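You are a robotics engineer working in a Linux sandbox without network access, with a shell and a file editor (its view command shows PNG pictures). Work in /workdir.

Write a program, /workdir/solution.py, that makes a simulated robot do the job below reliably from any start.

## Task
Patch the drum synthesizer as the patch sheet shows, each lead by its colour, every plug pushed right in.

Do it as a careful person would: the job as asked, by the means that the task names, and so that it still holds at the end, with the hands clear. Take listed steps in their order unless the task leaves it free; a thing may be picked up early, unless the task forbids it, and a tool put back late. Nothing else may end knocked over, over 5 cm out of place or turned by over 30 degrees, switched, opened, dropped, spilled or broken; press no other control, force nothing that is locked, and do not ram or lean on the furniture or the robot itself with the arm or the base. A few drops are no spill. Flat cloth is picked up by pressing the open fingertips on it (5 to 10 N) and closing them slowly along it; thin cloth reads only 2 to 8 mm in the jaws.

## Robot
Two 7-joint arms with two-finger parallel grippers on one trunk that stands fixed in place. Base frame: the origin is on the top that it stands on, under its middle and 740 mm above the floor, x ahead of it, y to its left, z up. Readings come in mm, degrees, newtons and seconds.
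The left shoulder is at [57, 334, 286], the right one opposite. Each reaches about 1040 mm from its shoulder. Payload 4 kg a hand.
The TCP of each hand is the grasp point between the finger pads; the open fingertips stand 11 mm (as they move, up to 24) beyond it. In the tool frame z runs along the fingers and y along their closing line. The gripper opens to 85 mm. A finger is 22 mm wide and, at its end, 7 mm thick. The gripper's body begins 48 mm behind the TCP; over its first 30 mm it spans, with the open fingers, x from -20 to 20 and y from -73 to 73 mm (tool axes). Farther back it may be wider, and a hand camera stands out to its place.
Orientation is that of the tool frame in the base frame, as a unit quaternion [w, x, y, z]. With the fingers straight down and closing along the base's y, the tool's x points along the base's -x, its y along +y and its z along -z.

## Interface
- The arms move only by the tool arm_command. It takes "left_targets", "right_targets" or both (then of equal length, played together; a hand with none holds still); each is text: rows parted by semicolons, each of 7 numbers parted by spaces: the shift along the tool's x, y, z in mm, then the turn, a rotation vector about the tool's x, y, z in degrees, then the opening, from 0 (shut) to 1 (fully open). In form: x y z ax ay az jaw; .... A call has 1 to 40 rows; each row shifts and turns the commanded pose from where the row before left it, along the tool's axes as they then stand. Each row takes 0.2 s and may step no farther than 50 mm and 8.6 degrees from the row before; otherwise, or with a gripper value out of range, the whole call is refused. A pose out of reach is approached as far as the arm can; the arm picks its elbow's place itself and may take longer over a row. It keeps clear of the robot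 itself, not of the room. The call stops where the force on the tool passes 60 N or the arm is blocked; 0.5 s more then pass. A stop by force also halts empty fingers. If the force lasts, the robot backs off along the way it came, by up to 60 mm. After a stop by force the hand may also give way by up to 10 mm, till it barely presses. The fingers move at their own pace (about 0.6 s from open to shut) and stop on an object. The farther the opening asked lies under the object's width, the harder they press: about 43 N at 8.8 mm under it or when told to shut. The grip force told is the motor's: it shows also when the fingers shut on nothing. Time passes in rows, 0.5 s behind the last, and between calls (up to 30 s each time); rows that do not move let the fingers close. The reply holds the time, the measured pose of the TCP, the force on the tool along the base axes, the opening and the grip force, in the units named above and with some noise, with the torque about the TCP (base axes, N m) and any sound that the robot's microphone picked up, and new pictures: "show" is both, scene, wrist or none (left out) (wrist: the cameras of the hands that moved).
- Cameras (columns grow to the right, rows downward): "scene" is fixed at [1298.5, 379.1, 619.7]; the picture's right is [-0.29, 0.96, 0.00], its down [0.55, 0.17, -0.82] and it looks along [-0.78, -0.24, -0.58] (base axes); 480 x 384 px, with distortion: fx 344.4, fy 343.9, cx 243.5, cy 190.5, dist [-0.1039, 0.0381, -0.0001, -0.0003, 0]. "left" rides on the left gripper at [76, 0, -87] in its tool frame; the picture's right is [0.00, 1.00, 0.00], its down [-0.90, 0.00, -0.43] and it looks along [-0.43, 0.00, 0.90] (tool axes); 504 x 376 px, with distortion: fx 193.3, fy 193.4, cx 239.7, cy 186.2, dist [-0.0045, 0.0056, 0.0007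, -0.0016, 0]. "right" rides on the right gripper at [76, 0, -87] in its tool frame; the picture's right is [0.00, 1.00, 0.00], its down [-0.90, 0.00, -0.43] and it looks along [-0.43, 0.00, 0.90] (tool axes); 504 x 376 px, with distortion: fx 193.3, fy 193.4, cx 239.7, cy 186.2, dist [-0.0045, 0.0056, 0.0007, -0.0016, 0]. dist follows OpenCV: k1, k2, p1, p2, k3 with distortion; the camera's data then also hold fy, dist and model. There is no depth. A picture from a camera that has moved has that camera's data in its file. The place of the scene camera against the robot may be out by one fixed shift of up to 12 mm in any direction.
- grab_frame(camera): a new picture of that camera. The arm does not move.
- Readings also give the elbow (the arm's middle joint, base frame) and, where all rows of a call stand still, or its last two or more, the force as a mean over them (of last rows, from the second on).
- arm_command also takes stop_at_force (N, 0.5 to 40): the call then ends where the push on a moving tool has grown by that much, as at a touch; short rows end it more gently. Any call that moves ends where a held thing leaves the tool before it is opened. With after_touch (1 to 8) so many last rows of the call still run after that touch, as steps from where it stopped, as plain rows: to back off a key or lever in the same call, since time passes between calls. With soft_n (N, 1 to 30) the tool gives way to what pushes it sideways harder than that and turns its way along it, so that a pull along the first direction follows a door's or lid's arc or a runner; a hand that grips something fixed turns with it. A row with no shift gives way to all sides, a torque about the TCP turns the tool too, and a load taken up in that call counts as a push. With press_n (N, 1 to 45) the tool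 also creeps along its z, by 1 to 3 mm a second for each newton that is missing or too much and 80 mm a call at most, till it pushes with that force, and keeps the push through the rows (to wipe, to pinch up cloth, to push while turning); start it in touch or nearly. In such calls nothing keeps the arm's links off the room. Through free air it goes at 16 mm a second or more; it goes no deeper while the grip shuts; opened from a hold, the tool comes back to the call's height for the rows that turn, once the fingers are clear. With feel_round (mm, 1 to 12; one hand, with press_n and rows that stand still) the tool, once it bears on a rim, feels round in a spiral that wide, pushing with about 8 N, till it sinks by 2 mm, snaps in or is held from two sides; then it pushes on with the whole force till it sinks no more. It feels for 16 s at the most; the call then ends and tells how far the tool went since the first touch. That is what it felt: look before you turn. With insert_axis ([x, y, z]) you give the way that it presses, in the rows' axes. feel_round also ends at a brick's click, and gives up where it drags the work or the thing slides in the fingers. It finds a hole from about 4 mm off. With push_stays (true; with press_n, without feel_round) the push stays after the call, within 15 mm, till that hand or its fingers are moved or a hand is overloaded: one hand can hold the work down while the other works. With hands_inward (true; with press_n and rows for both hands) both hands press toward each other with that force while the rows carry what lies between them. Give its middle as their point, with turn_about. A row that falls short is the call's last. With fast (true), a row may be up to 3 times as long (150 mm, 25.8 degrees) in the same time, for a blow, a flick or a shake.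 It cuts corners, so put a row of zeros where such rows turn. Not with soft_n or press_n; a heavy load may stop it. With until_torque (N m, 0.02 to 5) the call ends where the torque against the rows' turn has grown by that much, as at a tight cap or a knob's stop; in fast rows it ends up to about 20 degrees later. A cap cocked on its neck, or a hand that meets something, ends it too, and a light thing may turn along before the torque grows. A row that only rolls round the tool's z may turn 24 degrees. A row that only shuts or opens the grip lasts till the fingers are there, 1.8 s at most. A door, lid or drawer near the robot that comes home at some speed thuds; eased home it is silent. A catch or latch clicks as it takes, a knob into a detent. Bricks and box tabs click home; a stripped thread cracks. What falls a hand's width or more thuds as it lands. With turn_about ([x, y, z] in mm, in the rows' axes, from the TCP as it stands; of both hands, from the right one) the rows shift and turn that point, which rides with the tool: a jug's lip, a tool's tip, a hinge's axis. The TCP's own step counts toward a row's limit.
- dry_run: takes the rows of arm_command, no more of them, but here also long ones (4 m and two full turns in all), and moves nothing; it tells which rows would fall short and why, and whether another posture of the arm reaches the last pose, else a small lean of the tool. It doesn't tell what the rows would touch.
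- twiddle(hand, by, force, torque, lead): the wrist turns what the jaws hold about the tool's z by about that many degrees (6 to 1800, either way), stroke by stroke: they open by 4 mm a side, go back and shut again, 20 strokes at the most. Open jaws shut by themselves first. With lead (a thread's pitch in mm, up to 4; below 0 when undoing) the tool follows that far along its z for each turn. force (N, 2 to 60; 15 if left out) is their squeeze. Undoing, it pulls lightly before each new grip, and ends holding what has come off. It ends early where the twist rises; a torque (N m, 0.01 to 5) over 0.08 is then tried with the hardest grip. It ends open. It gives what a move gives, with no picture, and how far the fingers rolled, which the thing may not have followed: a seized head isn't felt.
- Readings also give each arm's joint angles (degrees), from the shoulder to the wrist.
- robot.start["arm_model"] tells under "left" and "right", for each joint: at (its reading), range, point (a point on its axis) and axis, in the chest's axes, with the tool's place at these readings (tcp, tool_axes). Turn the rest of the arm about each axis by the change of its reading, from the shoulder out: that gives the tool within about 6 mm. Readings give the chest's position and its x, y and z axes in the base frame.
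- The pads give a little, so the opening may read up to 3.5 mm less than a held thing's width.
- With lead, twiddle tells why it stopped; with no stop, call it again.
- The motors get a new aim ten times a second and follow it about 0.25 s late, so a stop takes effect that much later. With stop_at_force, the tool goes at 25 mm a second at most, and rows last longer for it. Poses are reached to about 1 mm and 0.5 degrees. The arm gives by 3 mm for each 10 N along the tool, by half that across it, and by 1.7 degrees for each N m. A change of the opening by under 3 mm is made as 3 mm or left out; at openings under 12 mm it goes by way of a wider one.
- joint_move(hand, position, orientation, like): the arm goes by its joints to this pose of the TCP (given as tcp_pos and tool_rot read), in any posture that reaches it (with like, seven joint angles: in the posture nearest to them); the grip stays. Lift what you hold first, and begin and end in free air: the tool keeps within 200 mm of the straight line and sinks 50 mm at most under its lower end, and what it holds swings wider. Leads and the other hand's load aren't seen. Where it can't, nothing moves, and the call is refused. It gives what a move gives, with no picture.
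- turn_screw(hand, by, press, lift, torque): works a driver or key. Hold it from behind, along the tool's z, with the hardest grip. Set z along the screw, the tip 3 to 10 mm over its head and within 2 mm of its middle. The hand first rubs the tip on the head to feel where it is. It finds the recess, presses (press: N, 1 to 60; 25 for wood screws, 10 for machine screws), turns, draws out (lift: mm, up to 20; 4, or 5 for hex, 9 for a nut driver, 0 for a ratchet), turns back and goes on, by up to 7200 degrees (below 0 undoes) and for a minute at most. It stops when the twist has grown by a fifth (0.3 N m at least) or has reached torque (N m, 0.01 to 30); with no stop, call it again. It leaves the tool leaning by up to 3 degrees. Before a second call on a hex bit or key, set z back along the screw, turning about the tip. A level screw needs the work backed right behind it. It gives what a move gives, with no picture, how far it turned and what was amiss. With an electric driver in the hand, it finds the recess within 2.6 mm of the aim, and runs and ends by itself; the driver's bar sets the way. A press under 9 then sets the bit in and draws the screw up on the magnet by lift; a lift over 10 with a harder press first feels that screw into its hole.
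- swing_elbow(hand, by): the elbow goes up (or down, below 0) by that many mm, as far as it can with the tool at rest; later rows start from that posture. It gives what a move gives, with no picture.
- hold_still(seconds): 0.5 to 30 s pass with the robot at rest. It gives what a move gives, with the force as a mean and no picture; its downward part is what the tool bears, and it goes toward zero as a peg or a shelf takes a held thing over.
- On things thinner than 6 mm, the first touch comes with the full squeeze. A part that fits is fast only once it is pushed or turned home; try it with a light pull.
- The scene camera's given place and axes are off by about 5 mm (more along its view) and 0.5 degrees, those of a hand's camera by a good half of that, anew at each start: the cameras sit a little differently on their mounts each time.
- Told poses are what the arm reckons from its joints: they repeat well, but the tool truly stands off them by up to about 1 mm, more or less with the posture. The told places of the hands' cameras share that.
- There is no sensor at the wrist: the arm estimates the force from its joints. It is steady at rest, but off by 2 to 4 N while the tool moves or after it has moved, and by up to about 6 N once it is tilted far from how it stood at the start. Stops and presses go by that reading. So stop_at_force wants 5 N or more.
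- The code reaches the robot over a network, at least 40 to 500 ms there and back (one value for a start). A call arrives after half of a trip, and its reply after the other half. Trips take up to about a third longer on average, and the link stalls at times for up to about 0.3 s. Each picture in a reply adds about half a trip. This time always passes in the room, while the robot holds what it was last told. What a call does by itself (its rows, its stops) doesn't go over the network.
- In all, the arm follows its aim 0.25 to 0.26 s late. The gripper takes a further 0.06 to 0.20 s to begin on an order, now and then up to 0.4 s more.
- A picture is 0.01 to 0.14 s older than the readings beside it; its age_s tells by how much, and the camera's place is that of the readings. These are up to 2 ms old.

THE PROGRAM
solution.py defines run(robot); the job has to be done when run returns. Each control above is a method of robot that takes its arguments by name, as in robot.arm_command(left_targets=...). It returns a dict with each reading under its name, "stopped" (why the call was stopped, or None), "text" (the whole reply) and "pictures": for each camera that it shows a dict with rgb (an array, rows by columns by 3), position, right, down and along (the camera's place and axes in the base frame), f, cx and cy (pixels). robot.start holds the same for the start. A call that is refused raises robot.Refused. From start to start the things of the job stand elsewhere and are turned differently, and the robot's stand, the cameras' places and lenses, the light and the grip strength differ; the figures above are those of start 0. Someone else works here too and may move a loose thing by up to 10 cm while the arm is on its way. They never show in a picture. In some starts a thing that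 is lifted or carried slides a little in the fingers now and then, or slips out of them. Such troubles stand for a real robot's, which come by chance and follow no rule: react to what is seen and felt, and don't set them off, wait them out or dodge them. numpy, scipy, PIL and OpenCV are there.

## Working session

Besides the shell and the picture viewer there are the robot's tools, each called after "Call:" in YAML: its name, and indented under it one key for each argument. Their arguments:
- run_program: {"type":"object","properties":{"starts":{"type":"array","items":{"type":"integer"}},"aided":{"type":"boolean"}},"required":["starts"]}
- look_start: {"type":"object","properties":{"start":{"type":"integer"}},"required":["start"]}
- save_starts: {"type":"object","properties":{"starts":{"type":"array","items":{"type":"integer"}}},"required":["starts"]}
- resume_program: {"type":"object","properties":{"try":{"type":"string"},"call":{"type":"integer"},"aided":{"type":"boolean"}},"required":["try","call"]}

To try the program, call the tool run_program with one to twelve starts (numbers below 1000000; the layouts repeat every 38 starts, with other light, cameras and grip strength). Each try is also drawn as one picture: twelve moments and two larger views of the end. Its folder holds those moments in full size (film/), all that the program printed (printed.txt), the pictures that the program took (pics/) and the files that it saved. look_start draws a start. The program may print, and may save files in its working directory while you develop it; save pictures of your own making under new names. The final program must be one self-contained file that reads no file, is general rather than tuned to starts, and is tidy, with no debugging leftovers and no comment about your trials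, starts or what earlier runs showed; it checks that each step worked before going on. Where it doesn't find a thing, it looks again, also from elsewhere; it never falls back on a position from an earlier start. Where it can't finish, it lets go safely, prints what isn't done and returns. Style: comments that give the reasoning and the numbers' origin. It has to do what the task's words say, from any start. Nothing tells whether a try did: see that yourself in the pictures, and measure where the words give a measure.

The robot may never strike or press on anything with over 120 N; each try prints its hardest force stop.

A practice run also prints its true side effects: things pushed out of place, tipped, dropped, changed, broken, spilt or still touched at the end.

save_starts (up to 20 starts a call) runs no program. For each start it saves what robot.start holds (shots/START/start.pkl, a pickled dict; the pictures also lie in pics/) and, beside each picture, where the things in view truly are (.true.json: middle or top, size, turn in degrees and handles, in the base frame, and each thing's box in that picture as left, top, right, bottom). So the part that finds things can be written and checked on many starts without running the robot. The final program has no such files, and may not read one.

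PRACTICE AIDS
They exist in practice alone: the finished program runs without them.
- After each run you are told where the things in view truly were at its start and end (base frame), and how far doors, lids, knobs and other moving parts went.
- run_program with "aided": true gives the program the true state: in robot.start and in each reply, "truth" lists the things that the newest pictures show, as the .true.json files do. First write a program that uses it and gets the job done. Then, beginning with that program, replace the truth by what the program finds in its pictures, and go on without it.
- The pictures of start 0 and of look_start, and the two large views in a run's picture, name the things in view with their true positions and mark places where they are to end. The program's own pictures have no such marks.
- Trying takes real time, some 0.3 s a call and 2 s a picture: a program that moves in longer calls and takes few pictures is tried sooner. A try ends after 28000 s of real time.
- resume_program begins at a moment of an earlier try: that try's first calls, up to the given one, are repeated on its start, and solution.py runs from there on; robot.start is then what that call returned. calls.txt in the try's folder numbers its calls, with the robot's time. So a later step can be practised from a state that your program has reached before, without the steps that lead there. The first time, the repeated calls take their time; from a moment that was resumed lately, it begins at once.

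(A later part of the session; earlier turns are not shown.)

```bash
cd /workdir; cat src/60_job.py
```

```text
# ---------------------------------------------------------------------------
# The job
# ---------------------------------------------------------------------------

CLEAR_Z = 325.0                     # here the fingertips pass over a loop that stands upright
CARRY_Z = 190.0                     # lower, so that the lead's other plug is dragged less
HOVER = 80.0                        # a pin this far over the panel shows above most cords
LOOK_OPENING = 50.0
PRESS_OPENING = 10.5                # the fingers pass the relief and bear on the barrel's shoulder
ENTRY_PUSH = 12.0                   # N; more would turn the plug in the fingers where it misses
HOME_PUSH, HARDEST_PUSH = 45.0, 55.0    # N; the most that press_n gives, and just under the arm's own stop
GIVE = np.array([0.15, 0.15, 0.3])  # mm per N of a hand that points down, as the interface tells
DETENT = 16.0                       # the depth at which the jack's spring meets the pin
PROUD = 2.0                         # a cord under the barrel leaves it 4 mm proud


class Job:
    """The arm nearer to the synthesizer does the work; the other one stands aside."""

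    def __init__(self, robot):
        self.robot = robot
        readings = dict(robot.start)
        self.hand, self.idle = (Arm(robot, name, readings) for name in ('left', 'right'))
        self.room = None
        self.patch = {}             # colour: its two jacks
        self.whereabouts = {}       # colour: where to look first for its loose plugs
        self.tried = []             # where a plug was reached for, and by which of its parts
        self.setbacks = Counter()   # colour: the steps that seated no plug
        self.home = set()           # the jacks whose plugs were felt to be right in
        self.holding = None         # the colour and the grasp of the plug in the fingers

    @property
    def panel(self):
        return self.room.panel

    @property
    def front(self):
        return self.panel.yaw - 90

    def open_jacks(self, colour):
        return [jack for jack in self.patch[colour] if jack not in self.room.seated]

    # ----- getting about -----

    def move(self, *poses, step=48.0):
        """Follows a path: by feel where a pull on a cord would drag the synthesizer."""
        hand = self.hand
        path = trace([hand.pose, *map(hand.unwound, poses)], step, 8.0)
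        tethered = self.holding and self.room.anchors(self.holding[0])
        risky = [bool(tethered) or self.room.among_loops(pose) for pose in [hand.pose, *path]]
        for by_feel, legs in itertools.groupby(zip(path, risky, risky[1:]), lambda leg: leg[1] or leg[2]):
            stretch = [leg[0] for leg in legs]
            if not by_feel:
                hand.go(*stretch)
            elif not hand.feel(*stretch):
                raise Snag('something holds the hand back')

    def route(self, goal, height, via=()):
        """A clear way up, across and down that the arm can follow, or None."""
        hand = self.hand
        stops = [hand.pose, *map(hand.unwound, [*via, goal])]
        for z in height + np.arange(4) * 60:
            path = [stop.at_height(max(z, stop.p[2])) for stop in stops] + stops[-1:]
            if self.room.clear(trace(path, 30, 10), hand.opening, nudge=RADIUS):
                return path if hand.reaches(*path) else None
        return None

    def come_down(self, path):
        """Follows a route with the elbow raised for its last leg, to pass over the sheet."""
        self.move(*path[:-1])
        self.hand.lift_elbow()
        self.move(path[-1])

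    def empty_route(self, goal):
        """An empty hand goes over the loops rather than through them."""
        middle = trace([self.hand.pose, self.hand.unwound(goal)])
        crossing = any(self.room.among_loops(pose.at_height(max(pose.p[2], CARRY_Z))) for pose in middle[2:-2])
        return crossing and self.route(goal, CLEAR_Z) or self.route(goal, CARRY_Z - 40)

    def withdraw(self):
        """Rises out of the cords. One that has caught is given slack and shaken off."""
        hand = self.hand
        for swing, tilt in ((40, -20), (-80, 35), (90, -35), (-120, 20), (70, 0), (0, 0)):
            low = hand.pose.moved(UP * 30)
            # Over a far jack the wrist has to lean toward the robot to get up so high.
            out = heading(hand.outward(low.p))
            leaning = np.clip(low.pitch + 25 * np.sign(out @ heading(low.yaw)), -40, 60)
            tops = [Pose(low.at_height(max(CLEAR_Z, low.p[2])).p - out * back, low.yaw, pitch)
                    for back in (0, 30, 60, 100, 150) for pitch in (low.pitch, leaning)]
            top = next((top for top in tops if self.room.clear([top], hand.opening) and hand.reaches(low, top)), low)
            try:
                return self.move(low, top)
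            except Snag:
                here = hand.pose
                slack = here.moved(0.3 * (self.panel.middle - here.p)).at_height(max(here.p[2] - 50, PANEL_Z + 75))
                note('  hooked', here.p, hand.force)
                hand.feel(slack, slack._replace(yaw=here.yaw + swing, pitch=np.clip(here.pitch + tilt, -35, 35)))
        raise Snag('the hand is caught in a cord')

    def look_from(self, *stands):
        """A picture from the first place, yaw and pitch of the camera that can be reached, or None."""
        self.hand.opening = FULL_OPENING
        for stand in stands:
            if path := self.empty_route(Pose.placing(CAMERA, *stand)):
                self.move(*path)
                return self.hand.picture()
        return None

    # ----- the survey -----

    def scene(self):
        view = View('scene', self.robot.grab_frame(camera='scene')['pictures']['scene'])
        view.hide(self.hand.parts() + self.idle.parts())
        return view

    def find_panel(self, view):
        """Finds the synthesizer roughly, and brings one arm over it and the other out of the way."""
        _, panel = search_panel(view, (500, 0), 600, range(0, 360, 4), 4)
        if panel is None:
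            raise Trouble('the synthesizer is not in view')
        self.room = Room(panel)
        self.hand, self.idle = sorted((self.hand, self.idle),
                                      key=lambda arm: np.linalg.norm(arm.shoulder - panel.middle))
        aside = self.idle.shoulder + (420, 220 * np.sign(self.idle.shoulder[1]), 120)
        self.idle.call(self.idle.rows_along([self.idle.pose._replace(p=aside)]))
        if not self.hand.unfold(Pose.placing(CAMERA, panel.place(50, 60, 400), self.front - 90, 15)):
            raise Trouble('the synthesizer is out of reach')

    def calibrate(self):
        """Fixes the panel's pose and the camera's mount from views at several angles."""
        hand, side = self.hand, self.front - 90
        view = self.look_from((self.panel.place(84, 60, 290), side, 15))
        score, panel = search_panel(view or hand.picture(), self.panel.middle, 130, self.panel.yaw + np.arange(-12, 12.1), 2)
        if score < 0.4:
            raise Trouble('the synthesizer is not where it seemed to be')
        self.room = Room(panel)
        views = [view, self.look_from((panel.place(-50, 60, 230), side, -20)),
                 self.look_from((panel.place(84, 40, 270), self.front, 20))]
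        views = [view for view in views if view]
        for reach in (8, 3.5):
            sightings = [(view, jacks) for view in views if len(jacks := spot_jacks(view, panel, reach)) >= 4]
            if len(sightings) < 2:
                raise Trouble('the jacks were seen in too few pictures')
            panel, mount, miss = adjust(panel, sightings, MOUNT_ERROR)
        if miss > 0.6:
            raise Trouble('the pictures of the panel do not agree')
        self.room = Room(panel)
        hand.mount, hand.gains = hand.mount + mount, hand.gains * white_balance(views, panel)
        note('panel', score, panel.origin, panel.yaw, mount, miss)

    def read_sheet(self):
        looks = [functools.partial(self.look_from, (self.panel.place(u, 0, z), self.front, -25))
                 for u, z in ((-220, 380), (-170, 340))]
        for look in (looks[0], self.scene, looks[1], self.scene):
            view = look()
            score, sheet = search_sheet(view, self.panel) if view else (0, None)
            if score > 0.5:
                with contextlib.suppress(Trouble):
                    self.room.sheet, self.patch = sheet, read_patch(view, sheet)
                    return
        raise Trouble('the patch sheet could not be read')

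    def survey(self):
        view = View('scene', self.robot.start['pictures']['scene'])
        for attempt in range(3):
            for arm in (self.hand, self.idle):
                # Even after the 50 mm that a move by the joints may sink, this is above the sheet.
                arm.call(arm.rows_along([arm.pose.at_height(max(arm.p[2], 380 + 40 * attempt))]))
            try:
                self.find_panel(self.scene() if attempt else view)
                self.calibrate()
                return self.read_sheet()
            except Trouble as trouble:
                note('survey', trouble)
                if attempt == 2:
                    raise

    def follow_panel(self, view, target=None):
        """Sets the panel right by its empty jacks, for it may have been shifted; tells whether it could.

        Three jacks fix it anywhere. Where it stands as before, two will do, or the one aimed at.
        """
        empty = [jack for jack in JACKS if jack not in self.room.seated]

        def sightings():
            near = spot_jacks(view, self.panel, 4, empty)
            yield self.panel, near, 3
            yield self.panel, spot_jacks(view, self.panel, 12, empty), 3
            yield self.panel, near, 1 if target in near else 2
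            _, found = search_panel(view, self.panel.middle, 130, self.panel.yaw + np.arange(-40, 41, 2), 3)
            yield found, found and spot_jacks(view, found, 8, empty) or {}, 3

        for guess, jacks, least in sightings():
            if len(jacks) >= least:
                panel, _, miss = adjust(guess, [(view, jacks)])
                note('  follow', len(jacks), target in jacks, self.room.board.local(panel.middle)[:2] - DRAWING_MIDDLE, panel.yaw - self.room.board.yaw, miss)
                if miss < 0.6:
                    self.room.panel = panel
                    return True
        note('  follow failed')
        return False

    # ----- finding plugs -----

    def plugs_in(self, view, colour):
        """The loose plugs of a colour; on the panel only if there is none beside it."""
        room = self.room
        view.hide([room.sheet.corners] + [room.block(((u - 9, v - 9, PANEL_Z), (u + 9, v + 9, PANEL_Z + 38)))
                                          for u, v in (JACK_PITCH * jack for jack in room.seated)])
        beside = copy.copy(view)
        beside.seen = view.seen.copy()
        beside.hide([room.block(CASE)])
        return search_plugs(beside, colour, room.ground) or search_plugs(view, colour, room.ground)

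    def overlook(self, u, v):
        """A picture from above a place. A far place needs a hand that leans back more."""
        return self.look_from(*[(self.panel.place(u, v - pitch - 25, 280), self.front, pitch) for pitch in (20, 35, 50)])

    def look_across(self, plug):
        """A picture of a plug's side, which shows how it slopes; best from away from the case."""
        side = level_frame(plug)[1]
        sights = [sign * side * 150 - UP * height for height in (220, 270) for sign in (1, -1)]
        sights.sort(key=lambda sight: -sight[2] - np.linalg.norm((plug.middle - sight - self.panel.middle)[:2]) / 10)
        # The camera looks 25 degrees behind the fingers, which hide the picture's lower part.
        return self.look_from(*[
            (plug.middle - sight, self.front, np.degrees(np.arctan2(sight @ self.panel.front, -sight[2])) + 15)
            for sight in sights])

    def take_stock(self):
        """Notes where the leads lie, from a picture on each side of the synthesizer."""
        for place in ((330, 0), (-200, 110)):
            if view := self.overlook(*place):
                view.hide([self.room.block(CASE)])
                for colour in self.patch:
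                    known = self.room.lying.get(colour, [])
                    self.room.lying[colour] = known if len(known) == 2 else (self.plugs_in(view, colour) + known)[:2]
        self.whereabouts = {colour: np.mean([plug.middle for plug in plugs], 0)
                            for colour, plugs in self.room.lying.items() if plugs}
        note('stock', {c: [self.panel.local(p.middle)[:2].round().tolist() for p in P] for c, P in self.room.lying.items()})

    def find(self, colour):
        """Looks for the loose plugs of a lead, first where they last were."""
        room = self.room
        middle = self.panel.local(self.whereabouts.get(colour, self.panel.middle))[:2]
        places = [(-170, 110), (330, 20), (84, 70), (-170, -30), (330, -130), (300, 150), (84, 190), (-330, 110)]
        places.sort(key=lambda place: np.linalg.norm(place - middle))
        # A seated lead has drawn its other plug nearer.
        places.insert(0, np.clip(middle, (-150 if room.anchors(colour) else -230, -130), (340, 150)))
        for place in places:
            view = self.overlook(*place)
            guesses = self.plugs_in(view, colour)[:len(self.open_jacks(colour))] if view else []
            if guesses:
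                views = [view for view in (view, self.look_across(guesses[0])) if view]
                fits = [locate_plug(views, colour, guess, room.ground, 2) for guess in guesses]
                note('  seen', colour, [(self.panel.local(p.middle).round(), round(wrap(yaw_of(p.axis) - self.front)), round(np.degrees(np.arcsin(-p.axis[2]))), e.sum(1)) for p, e in fits])
                room.lying[colour] = [plug for plug, evidence in fits if convincing(evidence[0])]
                if room.lying[colour]:
                    self.whereabouts[colour] = room.lying[colour][-1].middle
                    return room.lying[colour]
        room.lying[colour] = []
        raise Trouble(f'no loose {colour} plug is in sight')

    # ----- taking and laying down -----

    def fitting(self, grasps, plug, least_bite, nudge=0.0):
        """The grasps in which the hand can come straight down onto a plug."""
        room = self.room
        for grasp in grasps:
            grasp = grasp.deepest(plug, room.ground)
            pose = grasp.pose(plug)
            if (grasp.bite >= least_bite and room.clear(trace([pose.moved(UP * 60), pose], 10)[::-1], grasp.opening, plug, nudge)
                    and room.clear([pose.moved(UP * 60)], LOOK_OPENING, plug)
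                    and room.sheet.distance(self.hand.forearm(pose)).min() > 65):
                yield grasp

    def yaws_for(self, held, jack, source):
        """The turns of the hand in which it can enter a plug, best first.

        The hand has to lean toward the robot to reach, but its last joint ends
< truncated lines 282-336 >
...een.middle - plug.middle, evidence.sum(1))
        if not convincing(evidence[0], 0.8):
            raise Trouble('the plug is no longer where it was')
        room.lying[colour] = [seen if other is plug else other for other in room.lying[colour]]
        grasp = grasp.deepest(seen, room.ground)
        pose = grasp.pose(seen)
        if room.gap(pose.to_base(hand_points(round(grasp.opening))), seen, 2 * RADIUS) < -3:
            raise Trouble('there is no room for the hand')
        hand.opening = grasp.opening
        self.move(pose.moved(UP * 45), pose.moved(UP * 24), step=20)
        hand.feel(pose, step=5)
        grasp = grasp._replace(bite=grasp.bite - (hand.p - pose.p)[2])
        if grasp.bite < 1:
            raise Trouble('the hand did not get down')
        hand.set_fingers(0)
        note('  grip', hand.width, hand.reading('finger_force'), grasp.bite, hand.p - pose.p, hand.force)
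        self.holding = colour, grasp
        room.lying[colour] = []
        self.check_grip()
        self.move(hand.pose.moved(UP * 70), step=25)
        self.check_grip()
        return grasp.bite

    def gripping(self):
        """Beside a thin part the fingers may have caught the barrel's end, which will do."""
        return HANDLES[self.holding[1].handle][1] - 2.5 < self.hand.width < 2 * RADIUS + 2.5

    def check_grip(self):
        if not self.gripping():
            self.whereabouts[self.holding[0]] = self.hand.p
            self.let_go()
            raise Trouble('the plug is not in the fingers')

    def let_go(self):
        self.hand.set_fingers(max(self.hand.width + 6, RELEASE_OPENING))
        self.holding = None

    def free_spots(self, colour):
        """Places to lay a plug of a lead, nearest first, where none was tried before."""
        room, anchors, spots = self.room, self.room.anchors(colour), []
        for u, v in itertools.product((-150, -175, -200, -230, -260, 310, 340, 375), range(-60, 160, 30)):
            place = self.panel.place(u, v)
            # A seated lead draws its plug back and turns it, unless it points away already.
            axis = unit((place - anchors[0]) * (1, 1, 0)) if anchors else self.panel.front
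            spot = Plug(np.r_[place[:2], room.ground(place) + RADIUS], axis)
            if (all(np.linalg.norm(spot.tail - anchor) < CORD - 70 for anchor in anchors)
                    and room.gap(np.linspace(spot.tip, spot.tail, 8)) > 20):
                spots.append(spot)
        return sorted(spots, key=lambda spot: np.linalg.norm((spot.middle - self.hand.p)[:2])
                      + 150 * self.tries_at(spot.middle))

    def lay_down(self):
        """Lays the held plug where it can be taken the right way, even if it slides back a little."""
        (colour, grasp), hand = self.holding, self.hand
        spots = self.free_spots(colour)
        for (spare, lean), spot in itertools.product(((25, 53), (10, 48), (0, 44), (0, 0)), spots):
            recoiled = spot._replace(middle=spot.middle - spare * spot.axis)
            level = next(self.fitting([grasp._replace(skew=0)], spot, 0), None)
            if level and any(self.fitting([Grasp(lean)], recoiled, 0)):
                pose = level.pose(spot)
                if path := self.route(pose.moved(UP * 25), max(hand.p[2], 90)):
                    note('  lay', self.panel.local(spot.middle), wrap(yaw_of(spot.axis) - self.front), spare)
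                    self.come_down(path)
                    hand.feel(pose, step=5)
                    self.let_go()
                    self.whereabouts[colour] = spot.middle
                    return self.move(hand.pose.moved(UP * 60), step=20)
        raise Trouble('there is no free place to lay the plug')

    # ----- plugging in -----

    def carry(self, jack, held, yaws):
        """Brings the held plug upright over its jack; gives the turn of the hand."""
        hand, place = self.hand, self.panel.jack(jack)
        anchors, snags = self.room.anchors(self.holding[0]), 0
        for yaw in yaws:
            goal = hand.unwound(upright(held, place + UP * HOVER, yaw))
            # Passing the lead's seated plug on the wrong side would wind the cord round the hand.
            ways = [[]]
            for anchor, sign in itertools.product(anchors, (1, -1)):
                aside = anchor + unit(np.cross(UP, goal.p - hand.p)) * sign * 70
                ways.append([Pose(aside, *np.mean([hand.pose[1:], goal[1:]], 0))])
            ways.sort(key=lambda via: sum(winding([hand.pose, *via, goal], anchor) > 200 for anchor in anchors))
            for height in (CARRY_Z, CARRY_Z + 60, CARRY_Z + 120):
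                path = self.route(goal, height, ways[0])
                if snags > 4 or not (path and hand.reaches(*path, upright(held, place - UP * 40, yaw))):
                    break
                note('  carry', jack, yaw - hand.outward(place), height, len(ways[0]), [round(winding([hand.pose, *path], a)) for a in anchors])
                try:
                    self.move(*path, step=30)
                    return yaw
                except Snag:
                    snags += 1
                    self.check_grip()
                    hand.feel(hand.pose.moved(unit((path[0].p - hand.p) * (1, 1, 0) + UP) * 30))
        raise Trouble('there is no way to the jack')

    def aim(self, jack, held, yaw):
        """Sees the jack and the held plug from two heights; gives the plug in the tool frame.

        Both are seen by the same camera, so that its errors cancel.
        """
        hand, (colour, grasp) = self.hand, self.holding
        views, found = [], False
        for height in (HOVER, HOVER / 2):
            if views:
                self.move(upright(held, self.panel.jack(jack) + UP * height, yaw), step=15)
            self.check_grip()
            view = hand.picture()
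            found |= self.follow_panel(view, jack)
            views.append(view.in_tool(hand.p, hand.R))
            held = fit_held(views, colour, grasp.held())
            note('  held', colour, held.middle - grasp.held().middle, held.tip - grasp.held().tip, upright(held, UP, 0).pitch - grasp.lean + 90)
            entered = upright(held, self.panel.jack(jack) - UP * DETENT, yaw)
            if self.room.gap(entered.to_base(hand_points(2 * RADIUS)), nudge=2 * RADIUS) < -2 or not hand.reaches(entered):
                raise Trouble('the plug has turned too far in the fingers')
        if not found:
            raise Snag('the jacks are hidden')
        return held

    def enter(self, jack, held, yaw, shift):
        """Feels the pin into the jack; gives how deep it went, or None if it missed."""
        hand, place = self.hand, self.panel.jack(jack)
        pose = upright(held, place + UP * 3 + heading(yaw) * shift, yaw)
        self.move(pose.moved(UP * 12), step=15)
        hand.feel(pose, step=5)
        self.check_grip()
        for push in (ENTRY_PUSH, 1.5 * ENTRY_PUSH):
            why = hand.call([STILL] * 2, press_n=push, feel_round=4, insert_axis=(-UP @ hand.R).tolist())
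            miss = held.in_base(hand.p, hand.R).tip - place
            depth = -miss[2]
            note('  entry', jack, pose.pitch, miss, turn_between(pose.R, hand.R), hand.force, hand.width, hand.heard, (why or '')[30:70])
            # A pin in the jack stops at the spring or snaps past it. Where the plug folds up in
            # the fingers instead, the hand sinks farther, and in silence.
            if not self.gripping() or DETENT - 3 < depth < (PIN + 4 if 'snap' in hand.heard else DETENT + 8):
                return min(depth, PIN)
            if not 6 < depth < DETENT:
                break
        return None if hand.feel(pose.moved(UP * HOVER), step=8) else DETENT

    def insert(self, jack):
        colour, grasp = self.holding
        held, source = grasp.held(), self.hand.p
        yaws = self.yaws_for(held, jack, source)
        # The camera is least sure of the pin's place along its own line of sight.
        for shift in (0, 0, 2.5, -2.5):
            yaw = self.carry(jack, held, yaws)
            with contextlib.suppress(Snag):
                held = self.aim(jack, held, yaw)
                if (depth := self.enter(jack, held, yaw, shift)) is not None:
                    self.let_go()
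                    self.room.seated[jack] = colour
                    return self.push_home(jack, yaw, PIN - depth)
            yaws = sorted(self.yaws_for(held, jack, source), key=lambda other: abs(other - yaw) < 20)
        raise Trouble('the pin does not find the jack')

    # ----- pushing home -----

    def astride(self, jack, yaw, height, shift=0.0, pitch=0.0):
        """The pose with a fingertip on each side of a jack, so high over the panel."""
        place = self.panel.jack(jack) + UP * height + heading(yaw) * shift
        return Pose.placing((0, 0, fingertip(PRESS_OPENING)), place, yaw, pitch)

    def bear(self, force):
        """Changes the downward push to this force, and eases any that acts sideways."""
        hand = self.hand
        shift = (hand.force - UP * force) * GIVE
        hand.call([np.r_[shift @ hand.R / 3, 0, 0, 0]] * 3 + [STILL] * 2)

    def press(self, over, proud):
        """Presses on the barrel's shoulder; gives how far the plug then stands proud, or None if it was not felt."""
        hand = self.hand

        def height():
            return hand.p[2] - over(BARREL).p[2]

        for spare in (5, 10, 16):
            hand.feel(over(BARREL + proud + spare))
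            hand.set_fingers(PRESS_OPENING)
            if hand.width < PRESS_OPENING + 2:
                break
            hand.set_fingers(RELEASE_OPENING)
        else:
            return proud
        hand.feel(over(BARREL - 7), step=2.5, patience=0)
        touched = height()
        # Shut on the relief, the fingertips cannot be wedged off the narrow shoulder.
        hand.set_fingers(0)
        width = hand.width
        if touched < -5 and width < PIN_RADIUS:
            note('  nothing there', touched, width)
            hand.set_fingers(RELEASE_OPENING)
            return None
        hand.call([STILL] * 7, press_n=HOME_PUSH)
        note('  press', touched, width, height(), hand.width, (hand.p - over(0).p)[:2], hand.force, hand.heard)
        for _ in range(3):
            if height() > 2.5 * PROUD:
                self.bear(HARDEST_PUSH)
                note('  boost', height(), hand.width, hand.force, hand.heard, hand.readings['stopped'])
        self.bear(3)
        proud = height()
        note('  eased', proud, hand.width, hand.force)
        hand.set_fingers(RELEASE_OPENING)
        return proud if proud > -5 else None

    def comb(self, over, sign):
        """Sweeps the fingers along the panel past a plug, to push out a cord that lies under it."""
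        hand = self.hand
        hand.feel(over(BARREL + 10), over(BARREL + 10, -20 * sign))
        hand.feel(over(-3, -20 * sign), step=5)
        height = max(hand.p[2] - over(0).p[2], 0) + 1.5
        hand.go(over(height, -20 * sign))
        got = hand.feel(over(height, 14 * sign), step=3)
        note('  comb', sign, height, got, hand.force)
        hand.feel(over(height), over(BARREL + 10))

    def push_home(self, jack, yaw, proud):
        """Presses an entered plug right in, combing in four directions if it stays proud."""
        hand, misses = self.hand, 0
        across = yaw + 90 * np.sign(wrap(hand.outward(self.panel.jack(jack)) - yaw))
        for turned, sign in ((yaw, 0), (yaw, -1), (yaw, 1), (across, 1), (across, -1), (yaw, -1), (yaw, 1)):
            # The press itself gives by 17 mm; a far jack is reached with a slight lean.
            leans = (functools.partial(self.astride, jack, turned, pitch=pitch) for pitch in (0, -6, 6, -12, 12))
            over = next((over for over in leans if hand.reaches(over(BARREL + 30), over(0, -20), over(0, 20))), None)
            if over is None:
                continue
            if sign and PROUD <= proud < 3 * PROUD:
                self.comb(over, sign)
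            felt = self.press(over, proud)
            misses, proud = (misses + 1, 0) if felt is None else (0, felt)
            if misses == 2:
                del self.room.seated[jack]
                self.whereabouts[self.colour_of(jack)] = self.panel.middle
                raise Trouble('the plug is not in its jack')
            if not misses and proud < PROUD:
                self.home.add(jack)
                break
        hand.feel(self.astride(jack, yaw, BARREL + 15))
        self.withdraw()

    # ----- the whole -----

    def colour_of(self, jack):
        return next(colour for colour, jacks in self.patch.items() if jack in jacks)

    def plug_one(self, colour):
        """Brings one plug of a lead a step nearer to its jack."""
        # The nearer plug goes first, to the nearer jack, so that the other is dragged least.
        plugs = sorted(self.find(colour), key=lambda plug: np.linalg.norm(plug.middle - self.panel.middle))
        jack = min(self.open_jacks(colour), key=lambda jack: np.linalg.norm(self.panel.jack(jack) - plugs[0].middle))
        plug, direct, grasp, path = self.plan(plugs, jack)
        if self.take(colour, plug, grasp, path) > 4 and direct:
            self.insert(jack)
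        else:
            self.lay_down()

    def recover(self):
        """Leaves the hand empty and clear of everything."""
        if self.holding:
            try:
                self.check_grip()
                self.lay_down()
            except Trouble as trouble:
                note('  recover', trouble)
                self.let_go()
        with contextlib.suppress(Trouble):
            self.withdraw()

    def next_colour(self):
        """A lead that is begun is finished first. Those on the board come before those on the table."""
        def order(colour):
            u = self.panel.local(self.whereabouts.get(colour, self.panel.place(1000, 0)))[0]
            return self.setbacks[colour] // 5, len(self.open_jacks(colour)), u > 0, abs(u)

        todo = [colour for colour in self.patch if self.open_jacks(colour) and self.setbacks[colour] < 10]
        return min(todo, key=order, default=None)

    def prepare(self):
        self.survey()
        self.take_stock()

    def work(self):
        while colour := self.next_colour():
            before = len(self.room.seated)
            try:
                self.plug_one(colour)
            except Trouble as trouble:
                note('TROUBLE', colour, trouble)
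                self.recover()
            if len(self.room.seated) > before:
                self.tried.clear()
            else:
                self.setbacks[colour] += 1
        self.recover()
        for place, yaw, pitch in (((84, 40, 400), 0, 20), ((-60, 60, 380), -90, -15), ((84, -60, 380), 0, 45)):
            self.look_from((self.panel.place(*place), self.front + yaw, pitch))


def run(robot):
    job = Job(robot)
    job.prepare()
    job.work()
    print(len(job.room.seated), 'seated', len(job.home), 'home')
```

```bash
cd /workdir; sed -n 275,345p src/60_job.py; cat src/50_room.py
```

```text
                    and room.sheet.distance(self.hand.forearm(pose)).min() > 65):
                yield grasp

    def yaws_for(self, held, jack, source):
        """The turns of the hand in which it can enter a plug, best first.

        The hand has to lean toward the robot to reach, but its last joint ends
        short of straight toward it. It stays on the side that the plug comes from.
        """
        place = self.panel.jack(jack)
        outward, ranked = self.hand.outward(place), []
        for sign, swing in itertools.product((-1, 1), range(80, 160, 15)):
            pose = upright(held, place - UP * (DETENT + 5), outward + sign * swing)
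            if self.room.clear([pose], RELEASE_OPENING, nudge=RADIUS):
                turning = abs(sign * swing - wrap(yaw_of(source - place) - outward))
                ranked.append((abs(swing - 120) + 0.4 * turning - 3 * self.room.cord_clearance(pose), pose.yaw))
        return [yaw for _, yaw in sorted(ranked)]

    def direct_grasps(self, plug, jack, nudge):
        """The grasps from which a plug can go into its jack, best first."""
        grasps = [Grasp(lean, skew) for lean in (63, 58, 53, 48, 44) for skew in (0, 10, -10, 20, -20, 28, -28)]
        grasps.sort(key=lambda grasp: abs(grasp.skew) - 1.5 * grasp.lean)
        return (grasp for grasp in self.fitting(grasps, plug, 5.5, nudge)
                if self.yaws_for(grasp.held(), jack, plug.middle))

    def staging_grasps(self, plug, handle, nudge):
        """The grasps that will do to lay a plug elsewhere."""
        grasps = [Grasp(lean, skew, flipped, handle) for lean in (0, 20, 40)[:3 if handle == 'barrel' else 2]
                  for flipped in (False, True) for skew in (0, 15, -15, 28, -28)]
        grasps.sort(key=lambda grasp: abs(grasp.skew) + abs(grasp.lean - 20) / 4)
        return self.fitting(grasps, plug, 2.5, nudge)

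    def tries_at(self, place, way=None):
        return sum(np.linalg.norm(place - where) < 20 for where, how in self.tried if way in (None, how))

    def plan(self, plugs, jack):
        """Chooses a plug, whether it goes straight to the jack, a grasp, and the way there.

        A plug that lies badly is laid elsewhere first, by whichever part of it
        is free. What has been tried at one place comes last there.
        """
        ways = [('direct', 0), ('direct', 2.5)] + [(handle, nudge) for nudge in (0, 3, 7) for handle in HANDLES]
        choices = sorted(itertools.product(ways, plugs), key=lambda choice: self.tries_at(choice[1].middle, choice[0][0]))
        self.hand.opening = LOOK_OPENING
        for (way, nudge), plug in choices:
            grasps = self.direct_grasps(plug, jack, nudge) if way == 'direct' else self.staging_grasps(plug, way, nudge)
            for grasp in itertools.islice(grasps, 10):
                pose = grasp.pose(plug)
                path = self.empty_route(pose.moved(UP * 60))
                # A few degrees are kept in hand for what the last look may change.
                if path and self.hand.reaches(*path, *[pose._replace(yaw=pose.yaw + swing) for swing in (-6, 6)]):
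                    self.tried.append((plug.middle, way))
                    note('  plan', way, nudge, grasp)
                    return plug, way == 'direct', grasp, path
        raise Trouble('no plug can be taken')

    def take(self, colour, plug, grasp, path):
        """Goes over a plug, looks again in case it was moved, and takes it up; gives the bite."""
        hand, room = self.hand, self.room
        self.come_down(path)
        seen, evidence = fit_plug([hand.picture()], colour, plug, level_frame(plug), (3, 3, 0.1, 5, 0.1))
        note('take', colour, self.panel.local(seen.middle), seen.axis * 100, seen.middle - plug.middle, evidence.sum(1))
        if not convincing(evidence[0], 0.8):
            raise Trouble('the plug is no longer where it was')
        room.lying[colour] = [seen if other is plug else other for other in room.lying[colour]]
        grasp = grasp.deepest(seen, room.ground)
        pose = grasp.pose(seen)
        if room.gap(pose.to_base(hand_points(round(grasp.opening))), seen, 2 * RADIUS) < -3:
            raise Trouble('there is no room for the hand')
        hand.opening = grasp.opening
        self.move(pose.moved(UP * 45), pose.moved(UP * 24), step=20)


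# ---------------------------------------------------------------------------
# What the hand has to keep clear of, and the poses that follow from it
# ---------------------------------------------------------------------------

CASE = ((-40.0, -73.0, 0.0), (208.0, 168.0, PANEL_Z))           # u, v, height
BOARD = ((-373.0, -109.0, -20.0), (225.0, 202.0, BOARD_Z))
KNOBS = ((-12.0, KNOB_V - 12, 0.0), (180.0, KNOB_V + 12, PANEL_Z + 17))
CORD = 390.0                        # its length between the plugs
RELEASE_OPENING = 20.0              # the fingers pass a barrel, a 5 mm cord does not pass between
DEEP_BITE, FLAT_BITE = 9.0, 6.3     # how far the fingers reach past a plug's axis; the ground allows the second


class Room:
    """The synthesizer, the sheet, and the plugs as they were last seen."""

    def __init__(self, panel):
        self.panel = panel
        self.board = panel          # the board stays, should the synthesizer shift on it
        self.sheet = None
        self.seated = {}            # jack: the colour of the plug that stands in it
        self.lying = {}             # colour: plugs

    def standing(self, jack):
        return Plug(self.panel.jack(jack) + UP * BARREL / 2, -UP)

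    def anchors(self, colour):
        """Where a lead's cord leaves its seated plugs."""
        return [self.standing(jack).tail for jack in self.seated if self.seated[jack] == colour]

    def block(self, box):
        return np.array([self.panel.place(*corner) for corner in itertools.product(*zip(*box))])

    def ground(self, points):
        over = [box_distance(frame.local(points) * (1, 1, 0), *box) <= 0
                for frame, box in ((self.panel, CASE), (self.board, BOARD))]
        return np.select(over, [PANEL_Z, BOARD_Z], 0.0)

    def gap(self, points, besides=None, nudge=0.0):
        """The least distance from the points to anything but one plug, less a margin
        for how well its place is known. The fingers may all but touch the ground,
        and may push loose plugs aside by the nudge."""
        if (points[:, 2] < self.ground(points) + 0.2).any():
            return -np.inf
        local = self.panel.local(points)
        gaps = [box_distance(local, *KNOBS) - 6, np.linalg.norm(points[:, :2], axis=1) - 90]    # the trunk
        if besides is None or self.ground(besides.middle) < PANEL_Z:
            gaps.append(box_distance(local, *CASE) - 4)
        if self.sheet:
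            gaps.append(self.sheet.distance(points) - 25)
        low = points[points[:, 2] < PANEL_Z + 60]
        if len(low):
            gaps += [self.standing(jack).distance(low) - 1 for jack in self.seated]
            gaps += [plug.distance(low) - 1 + nudge for plug in itertools.chain(*self.lying.values())
                     if besides is None or np.linalg.norm(plug.middle - besides.middle) > 10]
        return min(gap.min() for gap in gaps)

    def clear(self, poses, opening, besides=None, nudge=0.0):
        return all(self.gap(pose.to_base(hand_points(round(opening))), besides, nudge) > 0 for pose in poses)

    def cord_clearance(self, pose):
        """From the cords, which leave the seated plugs straight up for some 40 mm."""
        points = pose.to_base(hand_points(round(RELEASE_OPENING)))
        tails = [self.standing(jack).tail for jack in self.seated]
        return min([segment_distance(points, tail, tail + UP * 40).min() for tail in tails] + [15.0])

    def among_loops(self, pose):
        """Whether a finished lead's cord is long enough to pass round a part of the hand."""
        points = pose.to_base(np.vstack(hand_parts(RELEASE_OPENING)))
        loops = [ends for ends in map(self.anchors, set(self.seated.values())) if len(ends) == 2]
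        return any(np.linalg.norm(points[:, None] - ends, axis=2).sum(1).min() < CORD for ends in loops)


# The parts that a plug can be held by: their place along it, and their thickness.
HANDLES = {'barrel': (0.0, 2 * RADIUS), 'relief': (-BARREL / 2 - 13, 2 * RELIEF_RADIUS),
           'pin': (BARREL / 2 + 16, 2 * PIN_RADIUS)}


class Grasp(namedtuple('Grasp', 'lean skew flipped handle bite', defaults=(0, False, 'barrel', DEEP_BITE))):
    """A way to take a plug.

    The hand leans back over the cord, so that it need not lie flat when the
    plug is upright; flipped, it leans over the pin. A skew swings the hand away
    from a wall, and the closing pads then turn the plug into line with them.
    """

    @property
    def opening(self):
        return HANDLES[self.handle][1] + 10 + abs(self.skew) / 5

    def pose(self, plug):
        ahead = (-1 if self.flipped else 1) * plug.axis @ turn(UP * self.skew).T
        up = level_frame(Plug(plug.middle, ahead))[2]
        # The finger's upper corner stays 6 mm short of the barrel's front.
        back = min(2 * HALF_FINGER * np.cos(np.radians(self.lean)) - BARREL / 2 + 6, HALF_FINGER)
        corner = plug.middle + HANDLES[self.handle][0] * plug.axis - back * ahead - self.bite * up
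        return Pose.placing((-HALF_FINGER, 0, fingertip(2 * RADIUS)), corner,
                            yaw_of(ahead), self.lean + np.degrees(np.arcsin(ahead[2])))

    def deepest(self, plug, ground):
        """The same grasp with as deep a bite as the ground allows, which keeps the plug from turning."""
        deep = self._replace(bite=DEEP_BITE)
        corners = deep.pose(plug).to_base([(x, y * self.opening, fingertip(2 * RADIUS))
                                           for x in (-HALF_FINGER, HALF_FINGER) for y in (-0.8, 0.8)])
        lack = np.max(ground(corners) + RADIUS - FLAT_BITE - corners[:, 2])
        return deep._replace(bite=DEEP_BITE - max(lack, 0) / level_frame(plug)[2, 2])

    def held(self):
        """The plug in the tool frame, once the fingers have shut."""
        plug = Plug(np.zeros(3), heading(0))
        pose = self._replace(skew=0).pose(plug)
        return plug.in_tool(pose.p, pose.R)


def upright(held, tip, yaw):
    """The pose that holds a plug pin down, with its tip at a place."""
    return Pose.placing(held.tip, tip, yaw, np.degrees(np.arctan2(held.axis[2], held.axis[0])) - 90)


def winding(path, anchor):
    """How far a held lead's cord, which starts out behind the hand, ends up wound round it."""
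    angles = [yaw_of(anchor - pose.p) - pose.yaw - 180 for pose in trace(path)]
    return abs(np.unwrap([wrap(angles[0]), *angles], period=360)[-1])
```

```bash
cd /workdir; cat src/40_leads.py
```

```text
# ---------------------------------------------------------------------------
# The leads. A plug is a chrome pin, a coloured barrel and a black strain
# relief; sizes and colours were measured in calibrated, balanced pictures.
# ---------------------------------------------------------------------------

PIN, BARREL, RELIEF = 30.0, 28.0, 10.0
PIN_RADIUS, RADIUS, RELIEF_RADIUS = 3.1, 7.0, 4.4
LEAD_COLOURS = {'red': (195, 62, 52), 'blue': (50, 80, 150), 'yellow': (240, 195, 45),
                'green': (55, 125, 55), 'purple': (110, 55, 150), 'white': (235, 228, 212)}
WOOD, DARK_WOOD, BOARD_COLOUR = (180, 135, 80), (90, 50, 30), (120, 97, 78)


class Plug(namedtuple('Plug', 'middle axis')):
    """The middle of the barrel and the direction of the pin."""

    @property
    def tip(self):
        return self.middle + self.axis * (BARREL / 2 + PIN)

    @property
    def tail(self):
        return self.middle - self.axis * (BARREL / 2 + RELIEF)

    def in_tool(self, p, R):
        return Plug((self.middle - p) @ R, self.axis @ R)

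    def in_base(self, p, R):
        return Plug(p + R @ self.middle, R @ self.axis)

    @property
    def lowest(self):
        """The height of the lowest point: of the tip, or of a rim of the barrel."""
        rise = self.axis[..., 2]
        rim = -BARREL / 2 * np.abs(rise) - RADIUS * np.sqrt(1 - rise ** 2)
        return self.middle[..., 2] + np.minimum(rim, (BARREL / 2 + PIN - PIN_RADIUS) * rise - PIN_RADIUS)

    def distance(self, points):
        end = self.axis * (BARREL / 2 - RADIUS / 2)
        return np.minimum(segment_distance(points, self.middle - end, self.middle + end) - RADIUS,
                          segment_distance(points, self.tail, self.tip) - PIN_RADIUS)


def hue(rgb):
    """Two log colour ratios, which shade hardly changes."""
    return tints(np.asarray(rgb, np.float32))[..., 1:] / np.float32((2, 3))


def ramp(value, none, full):
    return np.clip((value - none) / (full - none), 0, 1)


def colourness(rgb, colour):
    """From 0 to 1, how much nearer each pixel is to a lead's colour than to any other."""
    rivals = [value for name, value in LEAD_COLOURS.items() if name != colour] + [WOOD, DARK_WOOD]
    if colour != 'white':
        rivals += [BOARD_COLOUR, *MODULE_COLOURS]
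    hues = hue(rgb)
    own, *others = [np.linalg.norm(hues - hue(value), axis=-1) for value in [LEAD_COLOURS[colour]] + rivals]
    share = ramp(np.min(others, 0) - own, -0.3, 0.3)
    return share * ramp(rgb.mean(-1), 90, 160) if colour == 'white' else share


def darkness(rgb):
    return ramp(rgb.max(-1), 120, 60)


def read_patch(view, sheet):
    """The two jacks of each colour, from the dots on the sheet's drawing."""
    span = np.arange(-7.0, 7.5)
    disc = np.hypot(*np.meshgrid(span, span)) <= 7
    rgb = view.rgb * white_balance([view], sheet)
    patch = {}
    for jack in JACKS:
        grid = sheet.grid(span + jack[0] * JACK_PITCH[0], span + jack[1] * JACK_PITCH[1])
        if view.sample(view.seen, grid).min() < 0.5:
            raise Trouble('a part of the sheet is hidden')
        # Another lead's line may cross a dot, but covers less than half of it.
        dot = view.sample(rgb, grid)
        share, colour = max((colourness(dot, colour)[disc].mean(), colour) for colour in LEAD_COLOURS)
        if share > (0.7 if colour == 'white' else 0.4):
            patch.setdefault(colour, []).append(jack)
    if not patch or any(len(jacks) != 2 for jacks in patch.values()):
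        raise Trouble('the dots on the sheet do not pair up')
    return patch


def plug_layers(view, colour):
    """A picture prepared for Outlines: its log colours, how much a pixel or one
    beside it has the colour, how dark it is, and whether it is seen."""
    own = cv2.dilate(colourness(view.rgb, colour), np.ones((3, 3)))
    return np.dstack([np.log(view.rgb + 25), view.seen]), np.dstack([own, darkness(view.rgb), view.seen])


class Outlines:
    """Many poses of a plug, and how well one picture bears each of them out."""

    def __init__(self, view, layers, plugs):
        self.view, self.layers, self.plugs = view, layers, plugs
        sight = plugs.middle - view.position
        self.pixel = np.linalg.norm(sight, axis=1)[:, None, None] / view.lens['f']
        self.sight = unit(sight)[:, None]
        self.side = unit(np.cross(plugs.axis[:, None], self.sight))
        self.ahead = np.cross(self.sight, self.side)        # along the axis as the picture shows it
        self.near = np.cross(plugs.axis[:, None], self.side)

    def at(self, along, across=0.0):
        along, across = (a.ravel()[:, None] for a in np.broadcast_arrays(along, across))
        return self.plugs.middle[:, None] + along * self.plugs.axis[:, None] + across * self.side

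    def arc(self, toward, degrees, count):
        angles = np.radians(np.linspace(-degrees, degrees, count))[:, None]
        return np.sin(angles) * self.side + np.cos(angles) * toward

    def contrast(self, points, outward):
        """How much the picture changes across an outline, and whether it is seen there."""
        inner, outer = (self.view.sample(self.layers[0], points + outward * self.pixel * k) for k in (-0.9, 0.9))
        step = inner[..., :3] - outer[..., :3]
        # A change of colour tells more than one of brightness, which shadows make too.
        return np.linalg.norm(step - 0.6 * step.mean(-1, keepdims=True), axis=-1), inner[..., 3] * outer[..., 3]

    def relief(self):
        return self.view.sample(self.layers[1], self.at(-BARREL / 2 - np.linspace(4, RELIEF - 2, 3), [[-1], [1]]))

    def lying(self):
        """The features of a loose plug: its outline, its barrel's colour and its dark relief.
        Each counts above 0 where it is there, below 0 where it is not, and 0 where it is hidden."""
        def edge(points, outward, coloured):
            step, seen = self.contrast(points, outward)
            weight = 0.25 + 0.75 * self.view.sample(self.layers[1], points)[..., 0] if coloured else 1.0
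            return np.mean((weight * step / (step + 0.18) - 0.25) * seen, 1)

        half, features = BARREL / 2, []
        facing = np.sum(self.plugs.axis[:, None] * self.sight, 2, keepdims=True)
        for sign, neck in ((-1, RELIEF_RADIUS), (1, PIN_RADIUS)):
            # On an end that faces the camera, the colour goes on to the pin or relief.
            rim = self.arc(self.near, 45, 5) * np.where(sign * facing < 0, neck, RADIUS)
            features += [
                edge(self.at(np.linspace(2 - half, half - 2, 9), sign * RADIUS), sign * self.side, True),
                edge(self.at(sign * half) + rim, sign * self.ahead, True),
                edge(self.at(half + np.linspace(3, PIN - 4, 9), sign * PIN_RADIUS), sign * self.side, False)]
        fill = self.view.sample(self.layers[1], self.at(np.linspace(3 - half, half - 3, 6), [[-3.5], [3.5]]))
        relief = self.relief()
        return np.array(features + [np.mean((fill[..., 0] - 0.6) * fill[..., 2], 1),
                                    np.mean((relief[..., 1] - 0.6) * relief[..., 2], 1)])

    def held(self):
        """The score of a plug in the fingers. Their shade spoils its colour, so only edges count;
        the barrel's rims and the pin's round end tell how far it has slid and turned."""
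        def edge(points, outward):
            step, _ = self.contrast(points, outward)
            return np.mean(step / (step + 0.25), 1)

        half, tip = BARREL / 2, self.arc(self.ahead, 50, 7)
        score = self.relief()[..., 1].mean(1) + edge(self.at(half + PIN - PIN_RADIUS) + tip * PIN_RADIUS, tip)
        for along, degrees, radius in ((half, 60, RADIUS), (-half, 45, RADIUS), (-half, 40, RELIEF_RADIUS)):
            score += edge(self.at(along) + self.arc(self.near, degrees, 7) * radius, self.ahead)
        for sign in (-1, 1):
            score += 0.5 * edge(self.at(np.linspace(2 - half, half - 2, 9), sign * RADIUS), self.side)
            score += edge(self.at(half + np.linspace(8, PIN - 4, 9), sign * PIN_RADIUS), self.side)
        return score


def best_near(guess, frame, spread, score, count):
    """The plug near a guess that scores best, as a batch of one.

    frame holds three directions: along the guess, and two across it. spread
    tells how far the guess may be off along them (mm), and how far it may point
    off toward the last two (degrees). Ever narrower clouds of poses are tried,
    each drawn round the best of the one before. score is given their offsets
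    too, in units of the spread.
    """
    def plugs(x):
        return Plug(guess.middle + x[:, :3] @ frame, unit(guess.axis + np.radians(x[:, 3:]) @ frame[1:]))

    random = np.random.default_rng(0)
    mean, cover = np.zeros(5), np.diag(np.square(spread))
    for share in (1, 2.5, 4, 5, 5, 7, 7, 7, 7):
        x = random.multivariate_normal(mean, cover, int(count / share))
        best = x[np.argsort(score(plugs(x), x / spread))[-30:]]
        mean, cover = best.mean(0), 1.3 * np.cov(best.T) + 0.1 * cover
    return plugs(mean[None])


def fit_plug(views, colour, guess, frame, spread, ground=None):
    """The loose plug near a guess that the views bear out best, and the evidence in each.
    Where the height of the ground is given, a plug that rests on it is preferred."""
    layers = [plug_layers(view, colour) for view in views]

    def evidence(plugs):
        return np.array([Outlines(view, layer, plugs).lying() for view, layer in zip(views, layers)])

    def score(plugs, offsets):
        over = 0 if ground is None else plugs.lowest - ground
        return (evidence(plugs).sum((0, 1)) - 0.02 * np.sum(offsets ** 2, 1)
                - np.maximum(-0.15 * over, 0.04 * np.minimum(over, 8)))

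    best = best_near(guess, frame, spread, score, 1500)
    return Plug(best.middle[0], best.axis[0]), evidence(best)[..., 0]


def fit_held(views, colour, guess):
    """The plug in the fingers, from views in the tool frame.

    Flat pads let it slide and turn between them, but hardly across them. It
    mostly sits as it was taken, yet a pull on its cord can turn it far.
    """
    layers = [plug_layers(view, colour) for view in views]
    closing = np.array([0.0, 1.0, 0.0])

    def score(plugs, offsets):
        return (np.mean([Outlines(view, layer, plugs).held() for view, layer in zip(views, layers)], 0)
                - 0.1 * np.sum(np.log1p(offsets ** 2 * (0.6, 0.6, 0.6, 0.6, 1.5)), 1))

    frame = np.array([guess.axis, closing, np.cross(guess.axis, closing)])
    best = best_near(guess, frame, (4, 1.1, 2.7, 2, 11), score, 5000)
    return Plug(best.middle[0], best.axis[0])


def convincing(evidence, least=1.3):
    """A plug in clear view scores 2 to 3; a cord, a print or a shadow under 1.2."""
    return evidence.sum() > least and evidence[-2] > 0.1


def level_frame(plug):
    """Along a plug, level across it, and up across it."""
    side = unit(np.cross(UP, plug.axis))
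    return np.array([plug.axis, side, np.cross(plug.axis, side)])


def locate_plug(views, colour, guess, ground, sideways):
    """A loose plug from two views, where the guess fits the first one to so many mm.

    A single view hardly shows how near a plug is, or how far its cord lifts its tail.
    """
    sight = unit(guess.middle - views[0].position)
    side = unit(np.cross(sight, guess.axis))
    frame = np.array([np.cross(side, sight), side, sight])
    floor = ground(guess.middle)
    plug, _ = fit_plug(views, colour, guess, frame, (sideways, sideways, 10, 2 * sideways, 15), floor)
    plug, evidence = fit_plug(views, colour, plug, frame, (1.5, 1, 3, 3, 6), floor)
    return plug._replace(middle=plug.middle + UP * max(floor - plug.lowest, 0)), evidence


def search_plugs(view, colour, ground):
    """The lying plugs of a colour in one picture, best first.

    A filter shaped like a plug is run over a top view, which is laid on the
    heights that ground gives. Its peaks are then put to the test of fit_plug.
    """
    cell = 2.0
    span = np.arange(-150, 151) * cell
    grid = plane_grid(view.position * (1, 1, 0), heading(0), heading(90), span, span)
    grid[..., 2] = ground(grid) + RADIUS
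    seen = view.sample(view.seen, grid)
    own = view.sample(colourness(view.rgb, colour), grid) * seen
    dark = view.sample(darkness(view.rgb), grid) * seen
    offsets = plane_grid(np.zeros(3), heading(0), heading(90), *[np.arange(-22, 23) * cell] * 2)

    def area(yaw, first, last, inner, outer):
        along, across = offsets @ heading(yaw), np.abs(offsets @ heading(yaw + 90))
        mask = (along >= first) & (along <= last) & (across >= inner) & (across <= outer)
        return mask.astype(np.float32) / mask.sum()

    yaws, half, scores = np.arange(0, 360, 10), BARREL / 2, []
    for yaw in yaws:
        barrel = area(yaw, 2 - half, half - 2, 0, RADIUS - 1.5)
        flanks = area(yaw, -half, half, RADIUS + 2, RADIUS + 7)
        relief = area(yaw, -half - RELIEF + 1, -half - 2, 0, 2.5)
        pin = area(yaw, half + 2, half + 20, 0, 2.5)
        cord = area(yaw, -half - RELIEF - 16, -half - RELIEF - 2, 0, 2)
        scores.append(cv2.filter2D(own, -1, barrel - 0.7 * flanks - 0.3 * relief + 0.3 * cord)
                      + cv2.filter2D(dark, -1, 0.5 * relief - 0.25 * pin - 0.25 * flanks))
    score, direction = np.max(scores, 0), yaws[np.argmax(scores, 0)]
    peaks = np.argwhere((score == cv2.dilate(score, np.ones((7, 7)))) & (score > 0.7))
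    found = []
    for peak_cell in sorted(map(tuple, peaks), key=lambda at: -score[at])[:6]:
        guess = Plug(grid[peak_cell], heading(direction[peak_cell]))
        plug, evidence = fit_plug([view], colour, guess, level_frame(guess), (2, 2, 1.5, 5, 3))
        if convincing(evidence[0]) and all(np.linalg.norm(plug.middle - other.middle) > 10 for _, other in found):
            found.append((evidence.sum(), plug))
    return [plug for _, plug in sorted(found, key=lambda entry: -entry[0])]
```

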